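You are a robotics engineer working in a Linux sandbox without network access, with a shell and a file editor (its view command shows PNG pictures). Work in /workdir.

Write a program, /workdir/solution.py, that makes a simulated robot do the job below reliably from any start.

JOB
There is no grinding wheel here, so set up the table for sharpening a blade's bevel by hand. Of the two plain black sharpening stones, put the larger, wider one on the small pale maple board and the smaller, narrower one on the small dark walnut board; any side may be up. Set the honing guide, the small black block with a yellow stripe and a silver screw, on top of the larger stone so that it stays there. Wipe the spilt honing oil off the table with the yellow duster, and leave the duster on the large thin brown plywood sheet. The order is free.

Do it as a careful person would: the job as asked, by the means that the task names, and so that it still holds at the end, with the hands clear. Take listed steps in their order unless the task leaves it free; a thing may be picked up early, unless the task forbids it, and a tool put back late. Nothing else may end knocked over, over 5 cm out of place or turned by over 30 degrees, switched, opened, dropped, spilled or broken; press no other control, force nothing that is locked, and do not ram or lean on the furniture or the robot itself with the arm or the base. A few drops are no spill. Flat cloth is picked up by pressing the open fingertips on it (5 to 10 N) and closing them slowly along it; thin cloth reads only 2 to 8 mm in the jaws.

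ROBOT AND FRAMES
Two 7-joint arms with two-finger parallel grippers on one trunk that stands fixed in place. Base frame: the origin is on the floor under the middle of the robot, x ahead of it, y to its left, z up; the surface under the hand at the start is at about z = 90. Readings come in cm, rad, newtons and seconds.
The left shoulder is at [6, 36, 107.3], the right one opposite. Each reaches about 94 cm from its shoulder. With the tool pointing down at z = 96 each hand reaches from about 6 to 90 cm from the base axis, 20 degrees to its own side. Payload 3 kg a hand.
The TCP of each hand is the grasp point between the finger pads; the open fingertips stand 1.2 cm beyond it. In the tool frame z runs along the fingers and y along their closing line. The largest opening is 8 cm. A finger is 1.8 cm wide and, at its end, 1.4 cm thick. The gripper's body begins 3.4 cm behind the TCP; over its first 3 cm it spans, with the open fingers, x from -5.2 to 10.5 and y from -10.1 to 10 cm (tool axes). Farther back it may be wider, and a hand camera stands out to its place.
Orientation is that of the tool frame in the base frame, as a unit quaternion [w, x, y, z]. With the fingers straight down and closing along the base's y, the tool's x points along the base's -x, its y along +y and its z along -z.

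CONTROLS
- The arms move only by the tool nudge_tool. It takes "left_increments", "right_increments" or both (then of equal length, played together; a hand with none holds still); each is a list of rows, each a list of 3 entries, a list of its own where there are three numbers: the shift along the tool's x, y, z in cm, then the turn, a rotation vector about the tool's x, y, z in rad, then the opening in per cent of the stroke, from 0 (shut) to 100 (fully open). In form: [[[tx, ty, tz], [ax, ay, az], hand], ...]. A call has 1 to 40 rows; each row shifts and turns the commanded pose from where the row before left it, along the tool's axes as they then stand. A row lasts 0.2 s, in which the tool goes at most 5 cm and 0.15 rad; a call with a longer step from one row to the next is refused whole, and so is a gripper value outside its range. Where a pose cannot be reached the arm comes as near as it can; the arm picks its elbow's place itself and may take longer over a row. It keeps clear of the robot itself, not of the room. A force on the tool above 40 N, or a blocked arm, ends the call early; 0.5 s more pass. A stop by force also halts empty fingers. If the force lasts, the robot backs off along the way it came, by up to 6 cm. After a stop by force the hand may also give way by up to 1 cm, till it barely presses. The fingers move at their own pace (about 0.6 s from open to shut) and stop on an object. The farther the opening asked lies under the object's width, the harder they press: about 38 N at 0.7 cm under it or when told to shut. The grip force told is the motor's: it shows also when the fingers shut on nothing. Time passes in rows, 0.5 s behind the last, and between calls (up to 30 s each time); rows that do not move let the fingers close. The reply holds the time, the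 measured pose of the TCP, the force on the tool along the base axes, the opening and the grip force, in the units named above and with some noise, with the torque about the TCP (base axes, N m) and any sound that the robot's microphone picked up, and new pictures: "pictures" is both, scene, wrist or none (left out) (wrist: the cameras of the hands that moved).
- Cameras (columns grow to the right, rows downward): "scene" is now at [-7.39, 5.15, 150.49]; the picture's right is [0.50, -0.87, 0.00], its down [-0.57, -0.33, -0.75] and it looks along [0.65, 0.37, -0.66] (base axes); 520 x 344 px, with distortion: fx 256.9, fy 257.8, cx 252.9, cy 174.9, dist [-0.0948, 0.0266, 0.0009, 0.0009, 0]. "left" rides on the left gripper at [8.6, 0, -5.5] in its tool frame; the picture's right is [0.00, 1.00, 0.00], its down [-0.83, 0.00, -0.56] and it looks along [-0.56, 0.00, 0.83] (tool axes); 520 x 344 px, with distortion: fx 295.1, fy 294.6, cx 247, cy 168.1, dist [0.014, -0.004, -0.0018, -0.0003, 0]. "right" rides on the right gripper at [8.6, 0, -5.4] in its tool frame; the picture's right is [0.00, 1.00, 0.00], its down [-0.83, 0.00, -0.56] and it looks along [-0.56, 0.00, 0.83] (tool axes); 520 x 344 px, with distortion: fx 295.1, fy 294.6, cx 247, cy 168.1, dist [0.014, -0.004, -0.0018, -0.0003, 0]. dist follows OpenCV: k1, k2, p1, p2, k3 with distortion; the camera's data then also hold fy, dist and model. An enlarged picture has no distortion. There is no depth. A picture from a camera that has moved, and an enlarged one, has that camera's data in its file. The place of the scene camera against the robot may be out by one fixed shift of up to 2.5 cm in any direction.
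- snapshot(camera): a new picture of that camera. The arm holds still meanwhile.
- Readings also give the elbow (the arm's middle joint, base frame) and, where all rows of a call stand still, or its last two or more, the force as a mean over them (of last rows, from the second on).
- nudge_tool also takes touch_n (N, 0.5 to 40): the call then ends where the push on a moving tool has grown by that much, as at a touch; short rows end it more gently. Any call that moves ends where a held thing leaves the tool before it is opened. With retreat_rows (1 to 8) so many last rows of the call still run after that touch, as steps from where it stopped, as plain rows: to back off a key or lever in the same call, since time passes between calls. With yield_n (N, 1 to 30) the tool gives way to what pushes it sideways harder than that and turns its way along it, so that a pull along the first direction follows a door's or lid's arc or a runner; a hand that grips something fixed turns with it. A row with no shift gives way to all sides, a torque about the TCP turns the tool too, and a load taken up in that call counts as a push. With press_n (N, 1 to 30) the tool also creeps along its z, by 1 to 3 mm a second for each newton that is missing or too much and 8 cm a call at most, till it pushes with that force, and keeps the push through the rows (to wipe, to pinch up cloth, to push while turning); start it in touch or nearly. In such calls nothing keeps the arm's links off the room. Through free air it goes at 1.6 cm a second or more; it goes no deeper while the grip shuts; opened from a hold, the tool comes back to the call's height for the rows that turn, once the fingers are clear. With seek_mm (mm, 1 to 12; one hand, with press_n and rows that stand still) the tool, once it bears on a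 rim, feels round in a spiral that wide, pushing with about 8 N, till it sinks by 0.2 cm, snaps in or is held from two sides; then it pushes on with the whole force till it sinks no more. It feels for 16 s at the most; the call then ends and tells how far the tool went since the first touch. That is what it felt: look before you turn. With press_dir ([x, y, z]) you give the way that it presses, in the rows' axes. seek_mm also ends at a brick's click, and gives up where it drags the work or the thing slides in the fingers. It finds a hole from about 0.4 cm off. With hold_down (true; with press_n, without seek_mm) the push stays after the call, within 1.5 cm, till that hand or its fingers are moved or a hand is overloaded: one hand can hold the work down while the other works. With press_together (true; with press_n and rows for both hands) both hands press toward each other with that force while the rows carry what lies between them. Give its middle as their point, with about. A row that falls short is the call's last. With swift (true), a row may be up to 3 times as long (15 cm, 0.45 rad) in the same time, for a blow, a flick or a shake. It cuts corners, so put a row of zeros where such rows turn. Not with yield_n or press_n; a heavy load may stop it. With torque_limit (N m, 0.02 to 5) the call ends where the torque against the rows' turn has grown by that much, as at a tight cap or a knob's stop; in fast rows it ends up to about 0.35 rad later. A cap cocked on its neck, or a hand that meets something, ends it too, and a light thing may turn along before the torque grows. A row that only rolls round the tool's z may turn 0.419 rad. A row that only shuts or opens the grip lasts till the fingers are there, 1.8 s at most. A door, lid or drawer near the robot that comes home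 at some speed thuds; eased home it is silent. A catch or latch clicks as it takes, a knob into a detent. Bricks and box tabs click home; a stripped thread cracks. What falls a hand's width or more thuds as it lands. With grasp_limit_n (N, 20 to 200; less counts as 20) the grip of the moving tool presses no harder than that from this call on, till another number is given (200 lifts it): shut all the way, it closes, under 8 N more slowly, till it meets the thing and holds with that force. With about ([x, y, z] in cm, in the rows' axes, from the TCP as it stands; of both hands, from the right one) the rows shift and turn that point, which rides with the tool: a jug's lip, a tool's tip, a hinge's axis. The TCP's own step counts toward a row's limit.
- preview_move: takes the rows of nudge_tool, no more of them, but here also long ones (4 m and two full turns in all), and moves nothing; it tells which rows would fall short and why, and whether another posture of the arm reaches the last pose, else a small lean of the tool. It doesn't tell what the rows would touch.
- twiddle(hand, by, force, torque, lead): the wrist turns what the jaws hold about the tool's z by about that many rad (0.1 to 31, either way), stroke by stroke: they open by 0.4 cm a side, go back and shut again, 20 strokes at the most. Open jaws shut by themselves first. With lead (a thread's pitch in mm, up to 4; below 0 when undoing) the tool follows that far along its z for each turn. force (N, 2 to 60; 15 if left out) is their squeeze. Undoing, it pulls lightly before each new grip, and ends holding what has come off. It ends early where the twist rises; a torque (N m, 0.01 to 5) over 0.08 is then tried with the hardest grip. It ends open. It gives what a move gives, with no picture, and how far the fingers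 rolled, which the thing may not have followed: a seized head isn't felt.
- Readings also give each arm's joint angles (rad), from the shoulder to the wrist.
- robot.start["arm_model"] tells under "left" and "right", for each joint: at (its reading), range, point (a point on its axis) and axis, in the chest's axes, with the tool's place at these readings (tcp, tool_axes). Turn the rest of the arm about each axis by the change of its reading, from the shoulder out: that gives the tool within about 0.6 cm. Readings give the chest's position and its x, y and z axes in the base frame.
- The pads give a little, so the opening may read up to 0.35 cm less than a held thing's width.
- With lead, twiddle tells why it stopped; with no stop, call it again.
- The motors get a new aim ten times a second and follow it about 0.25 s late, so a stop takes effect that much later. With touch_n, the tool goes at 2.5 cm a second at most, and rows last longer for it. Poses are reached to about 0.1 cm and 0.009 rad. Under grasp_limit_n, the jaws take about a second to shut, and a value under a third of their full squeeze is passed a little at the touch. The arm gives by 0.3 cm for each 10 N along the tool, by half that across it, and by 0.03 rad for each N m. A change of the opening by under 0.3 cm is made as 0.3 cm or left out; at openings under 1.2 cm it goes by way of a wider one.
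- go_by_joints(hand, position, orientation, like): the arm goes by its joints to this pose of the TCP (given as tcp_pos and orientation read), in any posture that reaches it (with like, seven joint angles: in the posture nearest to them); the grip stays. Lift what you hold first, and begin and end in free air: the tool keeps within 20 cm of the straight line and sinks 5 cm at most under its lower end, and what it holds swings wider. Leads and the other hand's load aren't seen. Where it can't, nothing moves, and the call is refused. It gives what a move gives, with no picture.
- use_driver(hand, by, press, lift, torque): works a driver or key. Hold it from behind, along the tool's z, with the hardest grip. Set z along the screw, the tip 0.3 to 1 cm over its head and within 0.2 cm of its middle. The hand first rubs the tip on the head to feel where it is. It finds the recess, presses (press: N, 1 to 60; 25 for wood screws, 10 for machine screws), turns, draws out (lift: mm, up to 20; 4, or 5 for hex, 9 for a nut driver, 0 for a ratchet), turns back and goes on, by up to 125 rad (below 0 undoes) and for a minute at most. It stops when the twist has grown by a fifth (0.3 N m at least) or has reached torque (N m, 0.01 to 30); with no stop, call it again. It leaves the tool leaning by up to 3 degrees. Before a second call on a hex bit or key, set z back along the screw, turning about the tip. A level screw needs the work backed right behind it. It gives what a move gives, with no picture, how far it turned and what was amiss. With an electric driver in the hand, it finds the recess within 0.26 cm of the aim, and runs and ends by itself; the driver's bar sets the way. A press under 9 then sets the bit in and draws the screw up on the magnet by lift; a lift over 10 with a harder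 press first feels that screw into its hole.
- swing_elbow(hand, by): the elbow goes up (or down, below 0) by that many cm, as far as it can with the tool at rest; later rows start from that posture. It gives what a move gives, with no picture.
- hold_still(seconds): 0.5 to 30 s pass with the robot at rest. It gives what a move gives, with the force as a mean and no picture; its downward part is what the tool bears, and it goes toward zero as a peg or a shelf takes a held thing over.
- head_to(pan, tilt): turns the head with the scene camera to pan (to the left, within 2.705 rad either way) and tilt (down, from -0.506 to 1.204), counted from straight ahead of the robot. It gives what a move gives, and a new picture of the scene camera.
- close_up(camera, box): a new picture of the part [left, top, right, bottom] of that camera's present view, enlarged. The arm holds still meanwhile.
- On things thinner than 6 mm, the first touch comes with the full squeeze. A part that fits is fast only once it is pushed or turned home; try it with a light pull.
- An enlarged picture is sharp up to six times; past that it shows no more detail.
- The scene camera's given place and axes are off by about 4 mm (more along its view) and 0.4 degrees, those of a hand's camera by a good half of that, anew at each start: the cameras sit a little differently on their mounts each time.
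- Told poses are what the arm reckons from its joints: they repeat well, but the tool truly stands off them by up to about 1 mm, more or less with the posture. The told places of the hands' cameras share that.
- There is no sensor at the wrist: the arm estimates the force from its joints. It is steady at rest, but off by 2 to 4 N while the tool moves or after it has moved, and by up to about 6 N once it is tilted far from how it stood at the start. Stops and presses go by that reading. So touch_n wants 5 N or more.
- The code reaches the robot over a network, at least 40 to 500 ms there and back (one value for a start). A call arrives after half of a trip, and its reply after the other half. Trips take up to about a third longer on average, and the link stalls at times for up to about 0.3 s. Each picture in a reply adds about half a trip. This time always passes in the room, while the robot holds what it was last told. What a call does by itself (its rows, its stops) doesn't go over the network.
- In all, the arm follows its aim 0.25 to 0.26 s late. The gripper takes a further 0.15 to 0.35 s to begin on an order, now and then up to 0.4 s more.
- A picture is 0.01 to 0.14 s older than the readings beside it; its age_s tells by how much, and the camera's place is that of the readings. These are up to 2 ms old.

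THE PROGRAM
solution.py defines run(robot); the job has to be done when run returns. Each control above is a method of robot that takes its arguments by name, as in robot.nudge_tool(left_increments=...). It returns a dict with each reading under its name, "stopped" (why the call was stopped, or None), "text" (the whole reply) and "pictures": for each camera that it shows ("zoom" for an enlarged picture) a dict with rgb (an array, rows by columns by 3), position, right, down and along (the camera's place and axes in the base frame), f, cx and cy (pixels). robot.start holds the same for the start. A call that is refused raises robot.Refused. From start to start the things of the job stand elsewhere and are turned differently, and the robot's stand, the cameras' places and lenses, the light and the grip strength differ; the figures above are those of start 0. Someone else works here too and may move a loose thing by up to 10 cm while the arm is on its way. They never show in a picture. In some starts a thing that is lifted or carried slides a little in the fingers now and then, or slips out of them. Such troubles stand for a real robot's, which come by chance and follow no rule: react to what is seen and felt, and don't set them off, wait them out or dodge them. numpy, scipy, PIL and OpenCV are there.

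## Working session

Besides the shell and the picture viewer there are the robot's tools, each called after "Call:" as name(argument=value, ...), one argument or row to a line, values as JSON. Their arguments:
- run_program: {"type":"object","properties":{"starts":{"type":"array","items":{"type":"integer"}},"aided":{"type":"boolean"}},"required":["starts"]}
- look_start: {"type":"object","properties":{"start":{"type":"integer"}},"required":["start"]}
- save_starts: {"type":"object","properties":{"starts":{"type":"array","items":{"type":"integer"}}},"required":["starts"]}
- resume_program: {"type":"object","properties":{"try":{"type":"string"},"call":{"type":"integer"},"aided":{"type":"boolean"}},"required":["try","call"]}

Start 0 reads:
t: 0.0
left_tcp_pos: [34.18, 40.88, 123.37]
left_orientation: [0.0, 0.0, 1.0, 0.0]
left_force: [0.0, 0.0, 0.0]
left_torque: [0.0, 0.0, 0.0]
left_gripper_width: 7.99
left_finger_force: 0.0
left_joint angles: [-0.019, -0.853, -0.093, 2.381, -0.07, 1.613, -0.084]
left_elbow: [-12.4, 36.41, 134.32]
right_tcp_pos: [48.51, 0.17, 121.63]
right_orientation: [0.0, 0.0, 1.0, 0.0]
right_force: [0.0, 0.0, 0.0]
right_torque: [0.0, 0.0, 0.0]
right_gripper_width: 7.99
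right_finger_force: 0.1
right_joint angles: [0.606, -0.012, 0.098, 1.709, 0.002, 1.443, 0.705]
right_elbow: [12.0, -30.9, 138.99]
chest position: [0.01, -0.0, 107.31]
chest axes: [[1.0, 0.0, 0.0], [0.0, 1.0, 0.0], [0.0, 0.0, 1.0]]
head pan, tilt: [0.52, 0.723]
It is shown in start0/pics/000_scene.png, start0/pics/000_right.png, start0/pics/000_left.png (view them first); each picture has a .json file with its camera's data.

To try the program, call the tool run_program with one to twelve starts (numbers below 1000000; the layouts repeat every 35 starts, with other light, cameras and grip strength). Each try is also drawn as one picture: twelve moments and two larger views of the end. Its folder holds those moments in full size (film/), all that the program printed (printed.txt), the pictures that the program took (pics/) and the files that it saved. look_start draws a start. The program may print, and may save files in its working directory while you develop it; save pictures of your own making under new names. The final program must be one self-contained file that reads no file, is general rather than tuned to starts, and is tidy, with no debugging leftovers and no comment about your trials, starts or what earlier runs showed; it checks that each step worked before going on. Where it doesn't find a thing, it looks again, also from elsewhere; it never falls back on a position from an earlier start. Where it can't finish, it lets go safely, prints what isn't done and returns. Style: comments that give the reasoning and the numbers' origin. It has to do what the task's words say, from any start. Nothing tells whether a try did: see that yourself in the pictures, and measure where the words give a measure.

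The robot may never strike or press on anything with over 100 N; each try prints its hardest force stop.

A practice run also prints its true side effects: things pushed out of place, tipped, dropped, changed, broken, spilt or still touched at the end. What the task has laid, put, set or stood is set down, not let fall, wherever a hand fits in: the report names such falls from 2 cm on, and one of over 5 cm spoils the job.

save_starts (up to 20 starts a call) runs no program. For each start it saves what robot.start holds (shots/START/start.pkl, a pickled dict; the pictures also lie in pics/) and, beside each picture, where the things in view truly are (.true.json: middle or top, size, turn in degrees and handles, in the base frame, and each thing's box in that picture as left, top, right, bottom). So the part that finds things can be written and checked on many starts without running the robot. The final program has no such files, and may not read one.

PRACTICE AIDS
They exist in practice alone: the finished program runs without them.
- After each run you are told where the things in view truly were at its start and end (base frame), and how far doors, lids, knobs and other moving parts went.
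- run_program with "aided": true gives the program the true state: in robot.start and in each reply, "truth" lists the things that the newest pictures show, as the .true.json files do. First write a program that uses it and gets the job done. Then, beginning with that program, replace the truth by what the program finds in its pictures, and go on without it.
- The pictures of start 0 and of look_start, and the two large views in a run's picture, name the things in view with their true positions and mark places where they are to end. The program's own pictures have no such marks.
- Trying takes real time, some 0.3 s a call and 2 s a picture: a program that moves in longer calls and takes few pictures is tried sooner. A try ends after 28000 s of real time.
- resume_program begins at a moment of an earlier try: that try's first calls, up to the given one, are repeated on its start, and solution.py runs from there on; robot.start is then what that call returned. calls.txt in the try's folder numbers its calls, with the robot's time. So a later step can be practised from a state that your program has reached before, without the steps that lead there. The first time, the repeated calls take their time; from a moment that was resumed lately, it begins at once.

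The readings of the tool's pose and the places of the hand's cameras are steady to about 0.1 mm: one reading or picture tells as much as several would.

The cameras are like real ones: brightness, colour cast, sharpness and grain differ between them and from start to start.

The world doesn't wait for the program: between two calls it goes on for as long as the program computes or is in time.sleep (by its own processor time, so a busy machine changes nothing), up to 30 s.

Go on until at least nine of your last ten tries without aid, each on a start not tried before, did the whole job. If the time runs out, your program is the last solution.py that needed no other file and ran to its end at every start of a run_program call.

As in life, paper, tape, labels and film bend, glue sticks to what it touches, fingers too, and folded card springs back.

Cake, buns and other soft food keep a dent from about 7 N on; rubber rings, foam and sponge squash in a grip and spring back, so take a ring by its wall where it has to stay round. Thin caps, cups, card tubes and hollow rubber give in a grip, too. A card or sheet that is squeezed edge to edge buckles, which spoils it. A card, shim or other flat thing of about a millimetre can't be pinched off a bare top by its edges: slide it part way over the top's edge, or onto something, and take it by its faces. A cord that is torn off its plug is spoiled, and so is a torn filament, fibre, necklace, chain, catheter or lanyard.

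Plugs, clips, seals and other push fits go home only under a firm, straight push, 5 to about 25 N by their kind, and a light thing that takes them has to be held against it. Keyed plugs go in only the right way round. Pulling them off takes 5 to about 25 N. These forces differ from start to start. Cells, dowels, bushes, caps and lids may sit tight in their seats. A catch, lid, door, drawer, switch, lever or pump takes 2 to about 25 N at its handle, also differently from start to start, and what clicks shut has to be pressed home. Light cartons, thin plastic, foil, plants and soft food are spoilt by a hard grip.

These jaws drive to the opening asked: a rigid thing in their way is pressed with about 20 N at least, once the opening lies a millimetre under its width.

```bash
cd /workdir; ls -laR . | head -50; for f in start0/pics/*.json; do echo $f; cat $f; echo; done; nproc; free -g; python3 -V; python3 -c "import cv2, scipy, numpy; print(cv2.__version__, scipy.__version__, numpy.__version__)"
```

```text
.:
total 16
drwxr-xr-x  4 agent agent 4096 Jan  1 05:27 .
drwxr-xr-x 22 root  root  4096 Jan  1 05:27 ..
drwxr-xr-x  2 agent agent 4096 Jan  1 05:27 pics
drwxr-xr-x  3 agent agent 4096 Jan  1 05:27 start0

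./pics:
total 8
drwxr-xr-x 2 agent agent 4096 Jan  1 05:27 .
drwxr-xr-x 4 agent agent 4096 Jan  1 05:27 ..

./start0:
total 12
drwxr-xr-x 3 agent agent 4096 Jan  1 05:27 .
drwxr-xr-x 4 agent agent 4096 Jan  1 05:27 ..
drwxr-xr-x 2 agent agent 4096 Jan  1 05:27 pics

./start0/pics:
total 760
drwxr-xr-x 2 agent agent   4096 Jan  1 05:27 .
drwxr-xr-x 3 agent agent   4096 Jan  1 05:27 ..
-rw-r--r-- 1 agent agent    270 Jan  1  1970 000_left.json
-rw-r--r-- 1 agent agent 214701 Jan  1  1970 000_left.png
-rw-r--r-- 1 agent agent    270 Jan  1  1970 000_right.json
-rw-r--r-- 1 agent agent 226670 Jan  1  1970 000_right.png
-rw-r--r-- 1 agent agent    273 Jan  1  1970 000_scene.json
-rw-r--r-- 1 agent agent 307387 Jan  1  1970 000_scene.png
start0/pics/000_left.json
{"position": [25.57, 40.81, 128.83], "right": [-0.0004, 1.0, -0.0002], "down": [0.8277, 0.0004, 0.5611], "along": [0.5611, -0.0, -0.8277], "f": 295.1, "cx": 247.0, "cy": 168.1, "fy": 294.6, "dist": [0.014, -0.004, -0.0018, -0.0003, 0], "model": "radial", "age_s": 0.041}
start0/pics/000_right.json
{"position": [39.94, 0.24, 127.08], "right": [0.0002, 1.0, 0.0008], "down": [0.8273, -0.0007, 0.5618], "along": [0.5618, 0.0006, -0.8273], "f": 295.1, "cx": 247.0, "cy": 168.1, "fy": 294.6, "dist": [0.014, -0.004, -0.0018, -0.0003, 0], "model": "radial", "age_s": 0.028}
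start0/pics/000_scene.json
{"position": [-7.39, 5.15, 150.49], "right": [0.4964, -0.8681, 0.0], "down": [-0.5745, -0.3285, -0.7497], "along": [0.6509, 0.3721, -0.6617], "f": 256.9, "cx": 252.9, "cy": 174.9, "fy": 257.8, "dist": [-0.0948, 0.0266, 0.0009, 0.0009, 0], "model": "radial", "age_s": 0.022}
2
               total        used        free      shared  buff/cache   available
Mem:               3           0           3           0           0           3
Swap:              0           0           0
Python 3.13.15
4.12.0 1.16.1 2.3.5
```

View /workdir/start0/pics/000_scene.png

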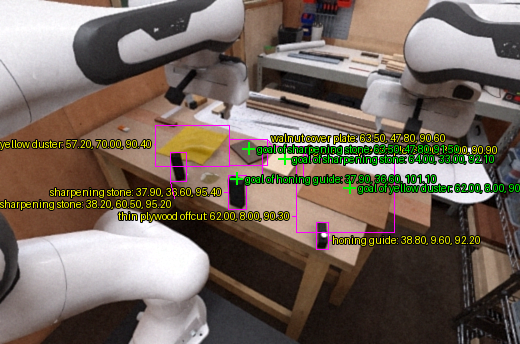

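View /workdir/start0/pics/000_right.png

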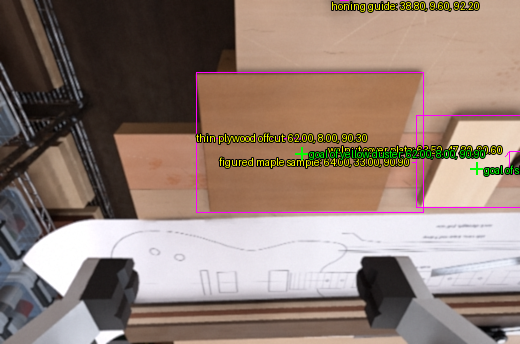

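View /workdir/start0/pics/000_left.png

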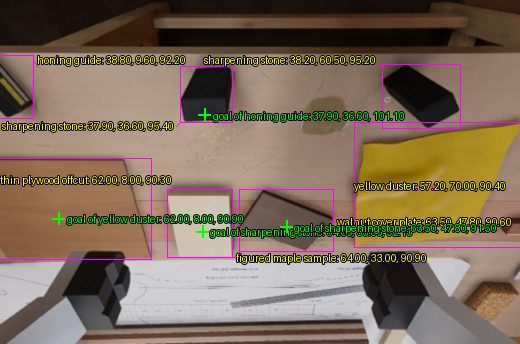

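Call:
save_starts(
  starts=[0,1,2,3,4,5,6,7,8,9,10,11,12,13,14,15,16,17,18,19],
)

```text
shots/0: start.pkl, pics/000_scene.true.json, pics/000_right.true.json, pics/000_left.true.json
shots/1: start.pkl, pics/000_scene.true.json, pics/000_right.true.json, pics/000_left.true.json
shots/2: start.pkl, pics/000_scene.true.json, pics/000_right.true.json, pics/000_left.true.json
shots/3: start.pkl, pics/000_scene.true.json, pics/000_right.true.json, pics/000_left.true.json
shots/4: start.pkl, pics/000_scene.true.json, pics/000_right.true.json, pics/000_left.true.json
shots/5: start.pkl, pics/000_scene.true.json, pics/000_right.true.json, pics/000_left.true.json
shots/6: start.pkl, pics/000_scene.true.json, pics/000_right.true.json, pics/000_left.true.json
shots/7: start.pkl, pics/000_scene.true.json, pics/000_right.true.json, pics/000_left.true.json
shots/8: start.pkl, pics/000_scene.true.json, pics/000_right.true.json, pics/000_left.true.json
shots/9: start.pkl, pics/000_scene.true.json, pics/000_right.true.json, pics/000_left.true.json
shots/10: start.pkl, pics/000_scene.true.json, pics/000_right.true.json, pics/000_left.true.json
shots/11: start.pkl, pics/000_scene.true.json, pics/000_right.true.json, pics/000_left.true.json
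shots/12: start.pkl, pics/000_scene.true.json, pics/000_right.true.json, pics/000_left.true.json
shots/13: start.pkl, pics/000_scene.true.json, pics/000_right.true.json, pics/000_left.true.json
shots/14: start.pkl, pics/000_scene.true.json, pics/000_right.true.json, pics/000_left.true.json
shots/15: start.pkl, pics/000_scene.true.json, pics/000_right.true.json, pics/000_left.true.json
shots/16: start.pkl, pics/000_scene.true.json, pics/000_right.true.json, pics/000_left.true.json
shots/17: start.pkl, pics/000_scene.true.json, pics/000_right.true.json, pics/000_left.true.json
shots/18: start.pkl, pics/000_scene.true.json, pics/000_right.true.json, pics/000_left.true.json
shots/19: start.pkl, pics/000_scene.true.json, pics/000_right.true.json, pics/000_left.true.json
```

```bash
cd /workdir; ls -R shots/0; for c in scene left right; do cat shots/0/pics/000_$c.true.json; echo; done; python3 -c "
import pickle
d=pickle.load(open('shots/0/start.pkl','rb'))
for k,v in d.items():
    if k=='pictures':
        for c,p in v.items(): print(c,{a:(b if a!='rgb' else b.shape) for a,b in p.items()})
    else: print(k,repr(v))
"
```

```text
shots/0:
pics
start.pkl

shots/0/pics:
000_left.json
000_left.png
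000_left.true.json
000_right.json
000_right.png
000_right.true.json
000_scene.json
000_scene.png
000_scene.true.json
{"time_s": 0.0, "things": [{"name": "sharpening stone", "centre": [37.9, 36.6, 95.4], "size": [4.6, 2.6, 10.8], "yaw": -88.0, "tilt": 0, "foot_top_z": [90.0, 100.8], "box": [228, 175, 246, 209]}, {"name": "figured maple sample", "centre": [64.0, 33.0, 90.9], "size": [10.0, 15.0, 1.8], "yaw": -90.0, "tilt": 0, "foot_top_z": [90.0, 91.8], "box": [262, 146, 303, 179]}, {"name": "sharpening stone", "centre": [38.2, 60.5, 95.2], "size": [3.4, 2.6, 10.5], "yaw": 128.0, "tilt": 0, "foot_top_z": [90.0, 100.5], "box": [170, 152, 186, 181]}, {"name": "walnut cover plate", "centre": [63.5, 47.8, 90.6], "size": [9.0, 14.0, 1.2], "yaw": 154.0, "tilt": 0, "foot_top_z": [90.0, 91.2], "box": [229, 139, 267, 165]}, {"name": "honing guide", "centre": [38.8, 9.6, 92.2], "size": [7.0, 2.6, 4.5], "yaw": -158.0, "tilt": 0, "foot_top_z": [90.0, 94.5], "box": [316, 222, 328, 249]}, {"name": "yellow duster", "centre": [57.2, 70.0, 90.4], "corners": [[69.7, 61.3, 90.5], [67.0, 82.0, 90.6], [44.1, 79.3, 90.6], [47.6, 58.0, 90.5]], "top_z": 91.7, "own_corners": [[44.1, 79.3, 90.6], [47.6, 58.0, 90.5], [69.7, 61.3, 90.5], [67.0, 82.0, 90.6]], "lies_open": 0.96, "box": [155, 125, 229, 166]}, {"name": "thin plywood offcut", "centre": [62.0, 8.0, 90.3], "size": [23.0, 28.0, 0.6], "yaw": 0.0, "tilt": 0, "foot_top_z": [90.0, 90.6], "box": [296, 159, 394, 232]}]}
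{"time_s": 0.0, "things": [{"name": "sharpening stone", "centre": [37.9, 36.6, 95.4], "size": [4.6, 2.6, 10.8], "yaw": -88.0, "tilt": 0, "foot_top_z": [90.0, 100.8], "box": [180, 66, 232, 122]}, {"name": "figured maple sample", "centre": [64.0, 33.0, 90.9], "size": [10.0, 15.0, 1.8], "yaw": -90.0, "tilt": 0, "foot_top_z": [90.0, 91.8], "box": [167, 189, 232, 257]}, {"name": "sharpening stone", "centre": [38.2, 60.5, 95.2], "size": [3.4, 2.6, 10.5], "yaw": 128.0, "tilt": 0, "foot_top_z": [90.0, 100.5], "box": [382, 64, 460, 128]}, {"name": "walnut cover plate", "centre": [63.5, 47.8, 90.6], "size": [9.0, 14.0, 1.2], "yaw": 154.0, "tilt": 0, "foot_top_z": [90.0, 91.2], "box": [239, 189, 333, 251]}, {"name": "honing guide", "centre": [38.8, 9.6, 92.2], "size": [7.0, 2.6, 4.5], "yaw": -158.0, "tilt": 0, "foot_top_z": [90.0, 94.5], "box": [-30, 55, 33, 118]}, {"name": "yellow duster", "centre": [57.2, 70.0, 90.4], "corners": [[69.7, 61.3, 90.5], [67.0, 82.0, 90.6], [44.1, 79.3, 90.6], [47.6, 58.0, 90.5]], "top_z": 91.7, "own_corners": [[44.1, 79.3, 90.6], [47.6, 58.0, 90.5], [69.7, 61.3, 90.5], [67.0, 82.0, 90.6]], "lies_open": 0.96, "box": [354, 122, 523, 247]}, {"name": "thin plywood offcut", "centre": [62.0, 8.0, 90.3], "size": [23.0, 28.0, 0.6], "yaw": 0.0, "tilt": 0, "foot_top_z": [90.0, 90.6], "box": [-29, 158, 151, 259]}]}
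{"time_s": 0.0, "things": [{"name": "sharpening stone", "centre": [37.9, 36.6, 95.4], "size": [4.6, 2.6, 10.8], "yaw": -88.0, "tilt": 0, "foot_top_z": [90.0, 100.8]}, {"name": "figured maple sample", "centre": [64.0, 33.0, 90.9], "size": [10.0, 15.0, 1.8], "yaw": -90.0, "tilt": 0, "foot_top_z": [90.0, 91.8], "box": [416, 115, 523, 207]}, {"name": "sharpening stone", "centre": [38.2, 60.5, 95.2], "size": [3.4, 2.6, 10.5], "yaw": 128.0, "tilt": 0, "foot_top_z": [90.0, 100.5]}, {"name": "walnut cover plate", "centre": [63.5, 47.8, 90.6], "size": [9.0, 14.0, 1.2], "yaw": 154.0, "tilt": 0, "foot_top_z": [90.0, 91.2], "box": [509, 151, 523, 173]}, {"name": "honing guide", "centre": [38.8, 9.6, 92.2], "size": [7.0, 2.6, 4.5], "yaw": -158.0, "tilt": 0, "foot_top_z": [90.0, 94.5], "box": [331, -16, 365, -1]}, {"name": "yellow duster", "centre": [57.2, 70.0, 90.4], "corners": [[69.7, 61.3, 90.5], [67.0, 82.0, 90.6], [44.1, 79.3, 90.6], [47.6, 58.0, 90.5]], "top_z": 91.7, "own_corners": [[44.1, 79.3, 90.6], [47.6, 58.0, 90.5], [69.7, 61.3, 90.5], [67.0, 82.0, 90.6]], "lies_open": 0.96}, {"name": "thin plywood offcut", "centre": [62.0, 8.0, 90.3], "size": [23.0, 28.0, 0.6], "yaw": 0.0, "tilt": 0, "foot_top_z": [90.0, 90.6], "box": [196, 72, 423, 212]}]}
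stopped None
text 't: 0.0\nleft_tcp_pos: [34.18, 40.88, 123.37]\nleft_orientation: [0.0, 0.0, 1.0, 0.0]\nleft_force: [0.0, 0.0, 0.0]\nleft_torque: [0.0, 0.0, 0.0]\nleft_gripper_width: 7.99\nleft_finger_force: 0.0\nleft_joint angles: [-0.019, -0.853, -0.093, 2.381, -0.07, 1.613, -0.084]\nleft_elbow: [-12.4, 36.41, 134.32]\nright_tcp_pos: [48.51, 0.17, 121.63]\nright_orientation: [0.0, 0.0, 1.0, 0.0]\nright_force: [0.0, 0.0, 0.0]\nright_torque: [0.0, 0.0, 0.0]\nright_gripper_width: 7.99\nright_finger_force: 0.1\nright_joint angles: [0.606, -0.012, 0.098, 1.709, 0.002, 1.443, 0.705]\nright_elbow: [12.0, -30.9, 138.99]\nchest position: [0.01, -0.0, 107.31]\nchest axes: [[1.0, 0.0, 0.0], [0.0, 1.0, 0.0], [0.0, 0.0, 1.0]]\nhead pan, tilt: [0.52, 0.723]'
t 0.0
left_tcp_pos [34.18, 40.88, 123.37]
left_orientation [0.0, 0.0, 1.0, 0.0]
left_force [0.0, 0.0, 0.0]
left_torque [0.0, 0.0, 0.0]
left_gripper_width 7.99
left_finger_force 0.0
left_joint angles [-0.019, -0.853, -0.093, 2.381, -0.07, 1.613, -0.084]
left_elbow [-12.4, 36.41, 134.32]
right_tcp_pos [48.51, 0.17, 121.63]
right_orientation [0.0, 0.0, 1.0, 0.0]
right_force [0.0, 0.0, 0.0]
right_torque [0.0, 0.0, 0.0]
right_gripper_width 7.99
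right_finger_force 0.1
right_joint angles [0.606, -0.012, 0.098, 1.709, 0.002, 1.443, 0.705]
right_elbow [12.0, -30.9, 138.99]
chest position [0.01, -0.0, 107.31]
chest axes [[1.0, 0.0, 0.0], [0.0, 1.0, 0.0], [0.0, 0.0, 1.0]]
head pan, tilt [0.52, 0.723]
scene {'position': array([ -7.39,   5.15, 150.49]), 'right': array([ 0.4964, -0.8681,  0.    ]), 'down': array([-0.5745, -0.3285, -0.7497]), 'along': array([ 0.6509,  0.3721, -0.6617]), 'f': 256.9, 'cx': 252.9, 'cy': 174.9, 'fy': 257.8, 'dist': array([-0.0948,  0.0266,  0.0009,  0.0009,  0.    ]), 'model': 'radial', 'age_s': 0.022, 'rgb': (344, 520, 3)}
right {'position': array([ 39.94,   0.24, 127.08]), 'right': array([2.e-04, 1.e+00, 8.e-04]), 'down': array([ 8.273e-01, -7.000e-04,  5.618e-01]), 'along': array([ 5.618e-01,  6.000e-04, -8.273e-01]), 'f': 295.1, 'cx': 247.0, 'cy': 168.1, 'fy': 294.6, 'dist': array([ 0.014 , -0.004 , -0.0018, -0.0003,  0.    ]), 'model': 'radial', 'age_s': 0.028, 'rgb': (344, 520, 3)}
left {'position': array([ 25.57,  40.81, 128.83]), 'right': array([-4.e-04,  1.e+00, -2.e-04]), 'down': array([8.277e-01, 4.000e-04, 5.611e-01]), 'along': array([ 0.5611, -0.    , -0.8277]), 'f': 295.1, 'cx': 247.0, 'cy': 168.1, 'fy': 294.6, 'dist': array([ 0.014 , -0.004 , -0.0018, -0.0003,  0.    ]), 'model': 'radial', 'age_s': 0.041, 'rgb': (344, 520, 3)}
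arm_model {'left': {'at': [-0.0199, -0.85382, -0.09233, 2.38098, -0.06981, 1.61286, -0.08343], 'range': [[-2.86234, 2.86234], [-1.72788, 1.72788], [-2.86234, 2.86234], [0.10472, 3.03687], [-2.86234, 2.86234], [-0.57596, 3.12414], [-3.64774, 2.07694]], 'point': [[6.0, 36.0, 0.0], [6.0, 36.0, 0.0], [-17.82, 35.53, 20.76], [-12.43, 36.39, 26.96], [25.41, 40.14, 36.77], [25.41, 40.14, 36.77], [34.17, 40.88, 26.07]], 'axis': [[0.0, 0.0, -1.0], [-0.0199, 0.9998, 0.0], [0.7537, 0.015, -0.6571], [-0.0804, 0.9943, -0.0696], [-0.9956, -0.0834, -0.0415], [-0.0835, 0.9965, 0.0001], [0.0005, -0.0001, 1.0]], 'slides': [False, False, False, False, False, False, False], 'tcp': [34.17, 40.88, 16.07], 'tool_axes': [[-1.0, -0.0001, 0.0005], [-0.0001, 1.0, 0.0001], [-0.0005, 0.0001, -1.0]]}, 'right': {'at': [0.6058, -0.01169, 0.09826, 1.7092, 0.00157, 1.44339, 0.70424], 'range': [[-2.86234, 2.86234], [-1.72788, 1.72788], [-2.86234, 2.86234], [0.10472, 3.03687], [-2.86234, 2.86234], [-0.57596, 3.12414], [-3.64774, 2.07694]], 'point': [[6.0, -36.0, 0.0], [6.0, -36.0, 0.0], [5.7, -36.21, 31.6], [11.98, -30.87, 31.69], [41.81, -5.53, 35.02], [41.81, -5.53, 35.02], [48.52, 0.17, 24.33]], 'axis': [[0.0, 0.0, 1.0], [-0.5694, 0.822, 0.0], [-0.0096, -0.0066, 0.9999], [-0.6473, 0.7622, -0.0011], [0.7562, 0.642, -0.1265], [-0.6472, 0.7623, 0.0004], [0.0002, 0.0007, -1.0]], 'slides': [False, False, False, False, False, False, False], 'tcp': [48.52, 0.18, 14.33], 'tool_axes': [[-1.0, 0.0004, -0.0002], [0.0004, 1.0, 0.0007], [0.0002, 0.0007, -1.0]]}}
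```

```bash
cd /workdir; mkdir -p dev view; cat > dev/summ.py <<'E'
import json,pickle,sys
for s in map(int,sys.argv[1:]):
    d=pickle.load(open(f'shots/{s}/start.pkl','rb'))
    print('==',s,d['left_tcp_pos'],d['right_tcp_pos'],d['head pan, tilt'],d['chest position'], d['left_orientation'], d['right_orientation'])
    seen={}
    for c in('scene','left','right'):
        for t in json.load(open(f'shots/{s}/pics/000_{c}.true.json'))['things']:
            seen[(t['name'],tuple(t['centre']))]=t
    for k,t in sorted(seen.items()):
        print('   ',t['name'][:16].ljust(16),t['centre'],t.get('size',t.get('corners')),t.get('yaw'),t.get('tilt'),t.get('foot_top_z',t.get('top_z')))
E
python3 dev/summ.py $(seq 0 19)
```

```text
== 0 [34.18, 40.88, 123.37] [48.51, 0.17, 121.63] [0.52, 0.723] [0.01, -0.0, 107.31] [0.0, 0.0, 1.0, 0.0] [0.0, 0.0, 1.0, 0.0]
    figured maple sa [64.0, 33.0, 90.9] [10.0, 15.0, 1.8] -90.0 0 [90.0, 91.8]
    honing guide     [38.8, 9.6, 92.2] [7.0, 2.6, 4.5] -158.0 0 [90.0, 94.5]
    sharpening stone [37.9, 36.6, 95.4] [4.6, 2.6, 10.8] -88.0 0 [90.0, 100.8]
    sharpening stone [38.2, 60.5, 95.2] [3.4, 2.6, 10.5] 128.0 0 [90.0, 100.5]
    thin plywood off [62.0, 8.0, 90.3] [23.0, 28.0, 0.6] 0.0 0 [90.0, 90.6]
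    walnut cover pla [63.5, 47.8, 90.6] [9.0, 14.0, 1.2] 154.0 0 [90.0, 91.2]
    yellow duster    [57.2, 70.0, 90.4] [[69.7, 61.3, 90.5], [67.0, 82.0, 90.6], [44.1, 79.3, 90.6], [47.6, 58.0, 90.5]] None None 91.7
== 1 [48.58, 24.49, 117.6] [52.78, -15.8, 119.45] [0.023, 0.632] [-0.01, -0.02, 107.31] [0.001, 0.0, 1.0, 0.0] [0.0, 0.0, 1.0, 0.0]
    figured maple sa [72.1, -4.2, 90.9] [10.0, 15.0, 1.8] -135.0 0 [90.0, 91.8]
    honing guide     [54.2, 2.9, 92.2] [7.0, 2.6, 4.5] 31.0 0 [90.0, 94.5]
    sharpening stone [62.1, 18.7, 95.4] [4.6, 2.6, 10.8] 116.0 0 [90.0, 100.8]
    sharpening stone [79.6, 18.8, 95.2] [3.4, 2.6, 10.5] 125.0 0 [90.0, 100.5]
    thin plywood off [53.0, -20.5, 90.3] [23.0, 28.0, 0.6] -45.0 0 [90.0, 90.6]
    walnut cover pla [86.3, 8.0, 90.6] [9.0, 14.0, 1.2] 42.0 0 [90.0, 91.2]
    yellow duster    [93.5, 26.7, 90.4] [[96.1, 11.7, 90.5], [108.9, 28.3, 90.6], [90.8, 42.6, 90.6], [78.2, 25.1, 90.5]] None None 91.7
== 2 [53.14, 33.3, 121.12] [62.04, -20.42, 118.56] [0.147, 0.658] [0.01, -0.0, 107.29] [0.0, -0.001, 1.0, -0.001] [0.0, 0.0, 1.0, 0.0]
    figured maple sa [72.1, -4.2, 90.9] [10.0, 15.0, 1.8] -135.0 0 [90.0, 91.8]
    guitar drawing   [87.8, -33.2, 90.1] [[61.0, -90.5, 91.9], [144.7, -4.1, 92.2], [115.2, 25.0, 91.8], [33.7, -60.8, 95.5]] None None 97.1
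    honing guide     [60.8, 2.3, 92.2] [7.0, 2.6, 4.5] -57.0 0 [90.0, 94.5]
    laminated neck b [90.9, -39.0, 92.7] [94.5, 6.2, 5.4] -132.0 0 [90.0, 95.4]
    sharpening stone [45.4, 2.0, 95.2] [3.4, 2.6, 10.5] 65.0 0 [90.0, 100.5]
    sharpening stone [57.1, 14.4, 95.4] [4.6, 2.6, 10.8] -116.0 0 [90.0, 100.8]
    thin plywood off [52.4, -18.2, 90.3] [23.0, 28.0, 0.6] -42.0 0 [90.0, 90.6]
    walnut cover pla [81.3, 8.5, 90.6] [9.0, 14.0, 1.2] -167.0 0 [90.0, 91.2]
    yellow duster    [93.5, 26.7, 90.4] [[96.1, 11.7, 90.5], [108.9, 28.3, 90.6], [90.8, 42.6, 90.6], [78.2, 25.1, 90.5]] None None 91.7
== 3 [55.65, 36.77, 123.89] [51.18, -14.59, 116.57] [-0.003, 0.812] [-0.01, -0.0, 107.31] [0.0, 0.0, 1.0, -0.001] [0.0, 0.0, 1.0, 0.0]
    figured maple sa [69.3, 0.8, 90.9] [10.0, 15.0, 1.8] -36.0 0 [90.0, 91.8]
    honing guide     [46.0, -1.1, 92.2] [7.0, 2.6, 4.5] -71.0 0 [90.0, 94.5]
    sharpening stone [50.4, 5.2, 95.4] [4.6, 2.6, 10.8] -166.0 0 [90.0, 100.8]
    sharpening stone [61.2, 6.6, 95.2] [3.4, 2.6, 10.5] -115.0 0 [90.0, 100.5]
    thin plywood off [54.4, -18.3, 90.3] [23.0, 28.0, 0.6] -47.0 0 [90.0, 90.6]
    walnut cover pla [85.8, 10.1, 90.6] [9.0, 14.0, 1.2] -22.0 0 [90.0, 91.2]
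    yellow duster    [93.6, 27.0, 90.5] [[95.7, 12.2, 90.5], [108.9, 28.4, 90.6], [90.6, 42.8, 90.6], [78.8, 24.7, 90.5]] None None 92.3
== 4 [38.52, 49.04, 123.84] [47.6, 9.37, 121.94] [0.529, 0.771] [0.0, 0.0, 107.29] [0.0, 0.0, 1.0, 0.0] [0.0, 0.0, 1.0, 0.0]
    figured maple sa [49.0, 43.0, 90.9] [10.0, 15.0, 1.8] -90.0 0 [90.0, 91.8]
    honing guide     [22.5, 17.1, 92.2] [7.0, 2.6, 4.5] -113.0 0 [90.0, 94.5]
    sharpening stone [33.5, 51.4, 95.4] [4.6, 2.6, 10.8] 59.0 0 [90.0, 100.8]
    sharpening stone [42.6, 34.7, 95.2] [3.4, 2.6, 10.5] 9.0 0 [90.0, 100.5]
    thin plywood off [43.0, 16.7, 90.3] [23.0, 28.0, 0.6] -91.0 0 [90.0, 90.6]
    walnut cover pla [49.9, 62.7, 90.6] [9.0, 14.0, 1.2] 157.0 0 [90.0, 91.2]
    yellow duster    [42.1, 80.3, 90.5] [[54.1, 71.3, 90.5], [52.0, 92.0, 90.6], [28.8, 89.3, 90.6], [33.3, 68.2, 90.5]] None None 92.4
== 5 [42.36, 29.05, 117.62] [62.64, -15.93, 121.28] [-0.297, 0.632] [-0.02, 0.01, 107.31] [-0.001, -0.001, 1.0, 0.001] [0.0, -0.001, 1.0, 0.0]
    figured maple sa [64.3, 2.3, 90.9] [10.0, 15.0, 1.8] 83.0 0 [90.0, 91.8]
    guitar drawing   [87.8, -33.2, 90.1] [[61.0, -90.5, 91.9], [144.7, -4.1, 92.2], [115.2, 25.0, 91.8], [33.6, -60.8, 95.5]] None None 97.0
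    honing guide     [36.3, -6.0, 92.2] [7.0, 2.6, 4.5] -93.0 0 [90.0, 94.5]
    sharpening stone [49.0, 6.7, 95.2] [3.4, 2.6, 10.5] -24.0 0 [90.0, 100.5]
    sharpening stone [73.6, 11.0, 95.4] [4.6, 2.6, 10.8] 129.0 0 [90.0, 100.8]
    thin plywood off [53.0, -20.5, 90.3] [23.0, 28.0, 0.6] -45.0 0 [90.0, 90.6]
    walnut cover pla [88.9, 7.6, 90.6] [9.0, 14.0, 1.2] -47.0 0 [90.0, 91.2]
    yellow duster    [93.5, 26.8, 90.4] [[95.9, 11.9, 90.5], [108.9, 28.3, 90.6], [90.7, 42.6, 90.6], [78.7, 24.7, 90.5]] None None 92.2
== 6 [48.94, 32.62, 124.6] [63.63, -24.5, 121.33] [-0.099, 0.693] [-0.01, 0.01, 107.3] [0.0, 0.0, 1.0, 0.0] [0.001, 0.001, 1.0, 0.0]
    figured maple sa [72.1, -4.2, 90.9] [10.0, 15.0, 1.8] -135.0 0 [90.0, 91.8]
    guitar drawing   [87.8, -33.2, 90.1] [[61.0, -90.5, 91.9], [144.7, -4.1, 92.2], [115.2, 25.0, 91.8], [33.7, -60.8, 95.5]] None None 97.1
    honing guide     [52.9, 7.9, 92.2] [7.0, 2.6, 4.5] 38.0 0 [90.0, 94.5]
    laminated neck b [90.9, -39.0, 92.7] [94.5, 6.2, 5.4] -132.0 0 [90.0, 95.4]
    sharpening stone [67.0, 9.3, 95.4] [4.6, 2.6, 10.8] -176.0 0 [90.0, 100.8]
    sharpening stone [80.1, 18.7, 95.2] [3.4, 2.6, 10.5] -67.0 0 [90.0, 100.5]
    thin plywood off [49.1, -16.2, 90.3] [23.0, 28.0, 0.6] -141.0 0 [90.0, 90.6]
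    walnut cover pla [87.3, 8.3, 90.6] [9.0, 14.0, 1.2] 144.0 0 [90.0, 91.2]
    yellow duster    [93.5, 26.7, 90.4] [[96.1, 11.7, 90.5], [108.9, 28.3, 90.6], [90.8, 42.6, 90.6], [78.2, 25.1, 90.5]] None None 91.7
== 7 [41.53, 54.78, 117.83] [48.5, 1.62, 122.68] [0.452, 0.583] [0.0, -0.01, 107.31] [0.0, -0.001, 1.0, 0.0] [0.0, 0.001, 1.0, 0.001]
    figured maple sa [64.6, 31.2, 90.9] [10.0, 15.0, 1.8] 91.0 0 [90.0, 91.8]
    honing guide     [43.7, 19.2, 92.2] [7.0, 2.6, 4.5] -174.0 0 [90.0, 94.5]
    sharpening stone [42.9, 34.8, 95.4] [4.6, 2.6, 10.8] 155.0 0 [90.0, 100.8]
    sharpening stone [50.4, 33.2, 95.2] [3.4, 2.6, 10.5] 107.0 0 [90.0, 100.5]
    thin plywood off [62.0, 8.0, 90.3] [23.0, 28.0, 0.6] 0.0 0 [90.0, 90.6]
    walnut cover pla [61.4, 45.8, 90.6] [9.0, 14.0, 1.2] 52.0 0 [90.0, 91.2]
    yellow duster    [57.2, 70.0, 90.4] [[69.7, 61.3, 90.5], [67.0, 82.0, 90.6], [44.1, 79.3, 90.6], [47.6, 58.0, 90.5]] None None 91.7
== 8 [33.86, 45.89, 118.9] [48.4, 3.28, 117.7] [0.525, 0.728] [0.01, 0.0, 107.31] [0.0, 0.001, 1.0, 0.002] [0.0, 0.0, 1.0, 0.0]
    figured maple sa [57.1, 32.4, 90.9] [10.0, 15.0, 1.8] -170.0 0 [90.0, 91.8]
    honing guide     [36.9, 10.6, 92.2] [7.0, 2.6, 4.5] 51.0 0 [90.0, 94.5]
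    sharpening stone [33.0, 30.7, 95.2] [3.4, 2.6, 10.5] -72.0 0 [90.0, 100.5]
    sharpening stone [45.8, 34.8, 95.4] [4.6, 2.6, 10.8] -54.0 0 [90.0, 100.8]
    thin plywood off [57.0, 8.0, 90.3] [23.0, 28.0, 0.6] 0.0 0 [90.0, 90.6]
    walnut cover pla [60.2, 50.7, 90.6] [9.0, 14.0, 1.2] -151.0 0 [90.0, 91.2]
    yellow duster    [52.2, 70.0, 90.4] [[64.7, 61.3, 90.5], [62.0, 82.0, 90.6], [39.1, 79.3, 90.6], [42.6, 58.0, 90.5]] None None 91.7
== 9 [65.12, 24.72, 117.85] [60.4, -24.94, 116.53] [-0.126, 0.581] [-0.01, -0.01, 107.29] [0.0, 0.0, 1.0, 0.0] [0.0, 0.0, 1.0, 0.0]
    figured maple sa [72.1, -4.2, 90.9] [10.0, 15.0, 1.8] -135.0 0 [90.0, 91.8]
    guitar drawing   [87.9, -33.2, 90.1] [[61.0, -90.5, 91.9], [144.7, -4.1, 92.2], [115.2, 25.0, 91.8], [33.7, -60.8, 95.5]] None None 97.0
    honing guide     [51.5, 13.4, 92.2] [7.0, 2.6, 4.5] 72.0 0 [90.0, 94.5]
    laminated neck b [90.9, -38.9, 92.7] [94.5, 6.2, 5.4] -132.0 0 [90.0, 95.4]
    sharpening stone [42.3, -7.6, 95.4] [4.6, 2.6, 10.8] -84.0 0 [90.0, 100.8]
    sharpening stone [56.4, 1.2, 95.2] [3.4, 2.6, 10.5] 130.0 0 [90.0, 100.5]
    thin plywood off [53.0, -20.5, 90.3] [23.0, 28.0, 0.6] -45.0 0 [90.0, 90.6]
    walnut cover pla [83.0, 6.4, 90.6] [9.0, 14.0, 1.2] 78.0 0 [90.0, 91.2]
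    yellow duster    [93.5, 26.8, 90.4] [[96.1, 11.7, 90.5], [108.9, 28.3, 90.6], [90.8, 42.6, 90.6], [78.2, 25.1, 90.5]] None None 91.7
== 10 [57.92, 30.51, 122.32] [60.53, -18.47, 124.85] [0.066, 0.838] [0.01, 0.02, 107.29] [0.001, 0.002, 1.0, -0.001] [-0.001, 0.001, 1.0, 0.0]
    figured maple sa [73.0, -2.5, 90.9] [10.0, 15.0, 1.8] -110.0 0 [90.0, 91.8]
    honing guide     [42.1, -8.8, 92.2] [7.0, 2.6, 4.5] -92.0 0 [90.0, 94.5]
    sharpening stone [61.9, 9.9, 95.4] [4.6, 2.6, 10.8] 174.0 0 [90.0, 100.8]
    sharpening stone [68.1, 12.1, 95.2] [3.4, 2.6, 10.5] -133.0 0 [90.0, 100.5]
    thin plywood off [53.0, -20.5, 90.3] [23.0, 28.0, 0.6] -45.0 0 [90.0, 90.6]
    walnut cover pla [84.6, 8.3, 90.6] [9.0, 14.0, 1.2] 33.0 0 [90.0, 91.2]
    yellow duster    [93.5, 26.8, 90.4] [[96.1, 11.7, 90.5], [108.9, 28.3, 90.6], [90.8, 42.6, 90.6], [78.2, 25.1, 90.5]] None None 91.7
== 11 [51.39, 20.09, 125.93] [56.19, -18.86, 116.94] [-0.068, 0.67] [0.0, 0.01, 107.31] [0.0, 0.0, 1.0, 0.0] [0.001, 0.0, 1.0, 0.001]
    figured maple sa [66.0, -1.0, 90.9] [10.0, 15.0, 1.8] -114.0 0 [90.0, 91.8]
    guitar drawing   [87.9, -33.2, 90.1] [[61.0, -90.5, 91.9], [144.7, -4.1, 92.2], [115.2, 25.0, 91.8], [33.7, -60.8, 95.5]] None None 97.0
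    honing guide     [38.0, -11.8, 92.2] [7.0, 2.6, 4.5] -22.0 0 [90.0, 94.5]
    sharpening stone [39.3, -3.7, 95.4] [4.6, 2.6, 10.8] 146.0 0 [90.0, 100.8]
    sharpening stone [58.6, 18.6, 95.2] [3.4, 2.6, 10.5] 103.0 0 [90.0, 100.5]
    thin plywood off [53.0, -20.5, 90.3] [23.0, 28.0, 0.6] -45.0 0 [90.0, 90.6]
    walnut cover pla [85.8, 7.1, 90.6] [9.0, 14.0, 1.2] 63.0 0 [90.0, 91.2]
    yellow duster    [93.5, 26.8, 90.4] [[96.1, 11.7, 90.5], [108.9, 28.3, 90.6], [90.8, 42.6, 90.6], [78.2, 25.1, 90.5]] None None 91.7
== 12 [38.54, 46.28, 116.98] [40.49, 6.79, 126.75] [0.464, 0.836] [0.01, 0.0, 107.31] [0.0, 0.0, 1.0, 0.0] [0.0, 0.0, 1.0, 0.0]
    figured maple sa [36.5, 45.3, 90.9] [10.0, 15.0, 1.8] 178.0 0 [90.0, 91.8]
    honing guide     [29.9, 14.9, 92.2] [7.0, 2.6, 4.5] 35.0 0 [90.0, 94.5]
    sharpening stone [36.9, 61.7, 95.2] [3.4, 2.6, 10.5] 82.0 0 [90.0, 100.5]
    sharpening stone [46.4, 38.1, 95.4] [4.6, 2.6, 10.8] -31.0 0 [90.0, 100.8]
    thin plywood off [47.0, 18.0, 90.3] [23.0, 28.0, 0.6] 0.0 0 [90.0, 90.6]
    walnut cover pla [53.3, 53.1, 90.6] [9.0, 14.0, 1.2] -7.0 0 [90.0, 91.2]
    yellow duster    [42.2, 80.0, 90.4] [[54.7, 71.3, 90.5], [52.0, 92.0, 90.6], [29.1, 89.3, 90.6], [32.6, 68.0, 90.5]] None None 91.7
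== 13 [65.22, 18.39, 118.89] [56.48, -39.4, 122.04] [-0.342, 0.585] [-0.0, -0.01, 107.28] [-0.001, 0.0, 1.0, 0.0] [0.0, 0.0, 1.0, 0.0]
    figured maple sa [69.8, -23.8, 90.9] [10.0, 15.0, 1.8] 73.0 0 [90.0, 91.8]
    honing guide     [46.1, -20.9, 92.2] [7.0, 2.6, 4.5] 167.0 0 [90.0, 94.5]
    sharpening stone [59.1, -15.1, 95.2] [3.4, 2.6, 10.5] -167.0 0 [90.0, 100.5]
    sharpening stone [63.6, -0.4, 95.4] [4.6, 2.6, 10.8] -43.0 0 [90.0, 100.8]
    thin plywood off [53.0, -41.7, 90.3] [23.0, 28.0, 0.6] -45.0 0 [90.0, 90.6]
    walnut cover pla [80.0, -11.3, 90.6] [9.0, 14.0, 1.2] -127.0 0 [90.0, 91.2]
    yellow duster    [93.5, 5.5, 90.4] [[96.1, -9.5, 90.5], [108.9, 7.1, 90.6], [90.8, 21.4, 90.6], [78.2, 3.8, 90.5]] None None 91.7
== 14 [47.73, 24.62, 117.14] [47.29, -10.88, 126.91] [0.056, 0.824] [0.02, 0.02, 107.3] [0.0, 0.0, 1.0, 0.0] [0.001, 0.0, 1.0, 0.0]
    figured maple sa [77.6, -0.1, 90.9] [10.0, 15.0, 1.8] 155.0 0 [90.0, 91.8]
    honing guide     [53.6, 10.3, 92.2] [7.0, 2.6, 4.5] -50.0 0 [90.0, 94.5]
    sharpening stone [51.8, 1.6, 95.4] [4.6, 2.6, 10.8] 92.0 0 [90.0, 100.8]
    sharpening stone [63.8, 12.4, 95.2] [3.4, 2.6, 10.5] -107.0 0 [90.0, 100.5]
    thin plywood off [53.9, -19.0, 90.3] [23.0, 28.0, 0.6] 138.0 0 [90.0, 90.6]
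    walnut cover pla [88.9, 10.3, 90.6] [9.0, 14.0, 1.2] -139.0 0 [90.0, 91.2]
    yellow duster    [93.6, 26.9, 90.5] [[95.8, 12.0, 90.5], [108.9, 28.3, 90.6], [90.7, 42.7, 90.6], [78.8, 24.7, 90.5]] None None 92.3
== 15 [49.54, 31.64, 119.21] [58.44, -15.52, 116.9] [-0.194, 0.682] [0.0, -0.0, 107.3] [0.0, 0.0, 1.0, 0.0] [0.0, -0.001, 1.0, 0.0]
    figured maple sa [72.1, -4.2, 90.9] [10.0, 15.0, 1.8] -135.0 0 [90.0, 91.8]
    guitar drawing   [87.8, -33.2, 90.1] [[61.0, -90.5, 91.9], [144.7, -4.1, 92.2], [115.2, 25.0, 91.8], [33.7, -60.8, 95.5]] None None 97.1
    honing guide     [58.9, 3.6, 92.2] [7.0, 2.6, 4.5] 168.0 0 [90.0, 94.5]
    sharpening stone [37.4, -5.7, 95.4] [4.6, 2.6, 10.8] 16.0 0 [90.0, 100.8]
    sharpening stone [55.1, 14.5, 95.2] [3.4, 2.6, 10.5] -89.0 0 [90.0, 100.5]
    thin plywood off [50.1, -18.1, 90.3] [23.0, 28.0, 0.6] 135.0 0 [90.0, 90.6]
    walnut cover pla [84.4, 9.3, 90.6] [9.0, 14.0, 1.2] -79.0 0 [90.0, 91.2]
    yellow duster    [93.5, 26.7, 90.4] [[96.1, 11.7, 90.5], [108.9, 28.3, 90.6], [90.8, 42.6, 90.6], [78.2, 25.1, 90.5]] None None 91.7
== 16 [46.62, 13.59, 122.17] [60.12, -31.83, 119.26] [-0.288, 0.539] [0.01, -0.0, 107.29] [0.0, -0.001, 1.0, 0.0] [0.0, 0.0, 1.0, 0.0]
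    figured maple sa [72.1, -25.5, 90.9] [10.0, 15.0, 1.8] -135.0 0 [90.0, 91.8]
    honing guide     [48.2, -15.9, 92.2] [7.0, 2.6, 4.5] 30.0 0 [90.0, 94.5]
    sharpening stone [60.2, -3.7, 95.4] [4.6, 2.6, 10.8] 57.0 0 [90.0, 100.8]
    sharpening stone [66.8, -15.3, 95.2] [3.4, 2.6, 10.5] 53.0 0 [90.0, 100.5]
    thin plywood off [50.6, -40.7, 90.3] [23.0, 28.0, 0.6] -50.0 0 [90.0, 90.6]
    walnut cover pla [82.9, -6.2, 90.6] [9.0, 14.0, 1.2] 40.0 0 [90.0, 91.2]
    yellow duster    [93.5, 5.5, 90.4] [[96.2, -9.5, 90.5], [108.9, 7.0, 90.6], [90.9, 21.3, 90.6], [78.2, 3.9, 90.5]] None None 91.7
== 17 [54.9, 20.98, 117.46] [55.38, -14.48, 126.81] [-0.173, 0.602] [-0.02, -0.01, 107.29] [0.0, 0.0, 1.0, 0.0] [0.001, 0.0, 1.0, 0.0]
    figured maple sa [70.6, -8.2, 90.9] [10.0, 15.0, 1.8] 38.0 0 [90.0, 91.8]
    honing guide     [40.0, -1.2, 92.2] [7.0, 2.6, 4.5] 122.0 0 [90.0, 94.5]
    sharpening stone [50.9, 0.3, 95.2] [3.4, 2.6, 10.5] 21.0 0 [90.0, 100.5]
    sharpening stone [61.2, 2.8, 95.4] [4.6, 2.6, 10.8] -25.0 0 [90.0, 100.8]
    thin plywood off [53.0, -20.5, 90.3] [23.0, 28.0, 0.6] -45.0 0 [90.0, 90.6]
    walnut cover pla [79.0, 9.7, 90.6] [9.0, 14.0, 1.2] -158.0 0 [90.0, 91.2]
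    yellow duster    [93.5, 26.8, 90.4] [[96.1, 11.7, 90.5], [108.9, 28.3, 90.6], [90.8, 42.6, 90.6], [78.2, 25.1, 90.5]] None None 91.7
== 18 [41.16, 51.56, 120.75] [47.7, 8.89, 119.65] [0.56, 0.789] [-0.0, 0.01, 107.28] [0.0, 0.0, 1.0, 0.0] [0.0, 0.0, 1.0, 0.0]
    figured maple sa [57.9, 38.4, 90.9] [10.0, 15.0, 1.8] -174.0 0 [90.0, 91.8]
    honing guide     [33.8, 36.3, 92.2] [7.0, 2.6, 4.5] -107.0 0 [90.0, 94.5]
    sharpening stone [28.1, 31.5, 95.2] [3.4, 2.6, 10.5] -21.0 0 [90.0, 100.5]
    sharpening stone [28.2, 14.8, 95.4] [4.6, 2.6, 10.8] 135.0 0 [90.0, 100.8]
    thin plywood off [50.7, 11.4, 90.3] [23.0, 28.0, 0.6] 0.0 0 [90.0, 90.6]
    walnut cover pla [48.0, 60.0, 90.6] [9.0, 14.0, 1.2] 92.0 0 [90.0, 91.2]
    yellow duster    [47.2, 75.2, 90.5] [[59.5, 66.2, 90.5], [57.1, 87.1, 90.6], [34.1, 84.4, 90.6], [37.8, 63.2, 90.8]] None None 92.1
== 19 [55.85, 3.22, 126.47] [53.75, -36.3, 123.85] [-0.438, 0.7] [-0.01, -0.0, 107.28] [0.0, 0.001, 1.0, 0.0] [0.0, 0.0, 1.0, 0.0]
    figured maple sa [72.1, -25.5, 90.9] [10.0, 15.0, 1.8] -135.0 0 [90.0, 91.8]
    honing guide     [58.5, -15.3, 92.2] [7.0, 2.6, 4.5] -75.0 0 [90.0, 94.5]
    sharpening stone [35.2, -24.5, 95.4] [4.6, 2.6, 10.8] -98.0 0 [90.0, 100.8]
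    sharpening stone [48.9, -12.7, 95.2] [3.4, 2.6, 10.5] 122.0 0 [90.0, 100.5]
    thin plywood off [49.3, -44.1, 90.3] [23.0, 28.0, 0.6] 132.0 0 [90.0, 90.6]
    walnut cover pla [83.8, -5.6, 90.6] [9.0, 14.0, 1.2] 36.0 0 [90.0, 91.2]
    yellow duster    [93.7, 5.7, 90.5] [[95.8, -9.2, 90.5], [109.1, 7.1, 90.6], [90.8, 21.4, 90.6], [78.5, 3.5, 90.4]] None None 92.4
```

```bash
cd /workdir; cat > dev/mont.py <<'E'
import sys,cv2,numpy as np
out=sys.argv[1]; cols=int(sys.argv[2]); sc=float(sys.argv[3])
ims=[]
for f in sys.argv[4:]:
    im=cv2.imread(f); im=cv2.resize(im,None,fx=sc,fy=sc,interpolation=cv2.INTER_AREA if sc<1 else cv2.INTER_CUBIC)
    cv2.putText(im,f[-28:],(3,12),0,0.4,(0,255,255),1); ims.append(im)
h=max(i.shape[0] for i in ims); w=max(i.shape[1] for i in ims)
rows=(len(ims)+cols-1)//cols
M=np.zeros((rows*h,cols*w,3),np.uint8)
for k,i in enumerate(ims): M[k//cols*h:k//cols*h+i.shape[0],k%cols*w:k%cols*w+i.shape[1]]=i
cv2.imwrite(out,M)
E
python3 dev/mont.py view/a.png 3 1 $(for s in 0 1 2 3; do for c in scene left right; do echo shots/$s/pics/000_$c.png; done; done)
```

```text
(no output)
```

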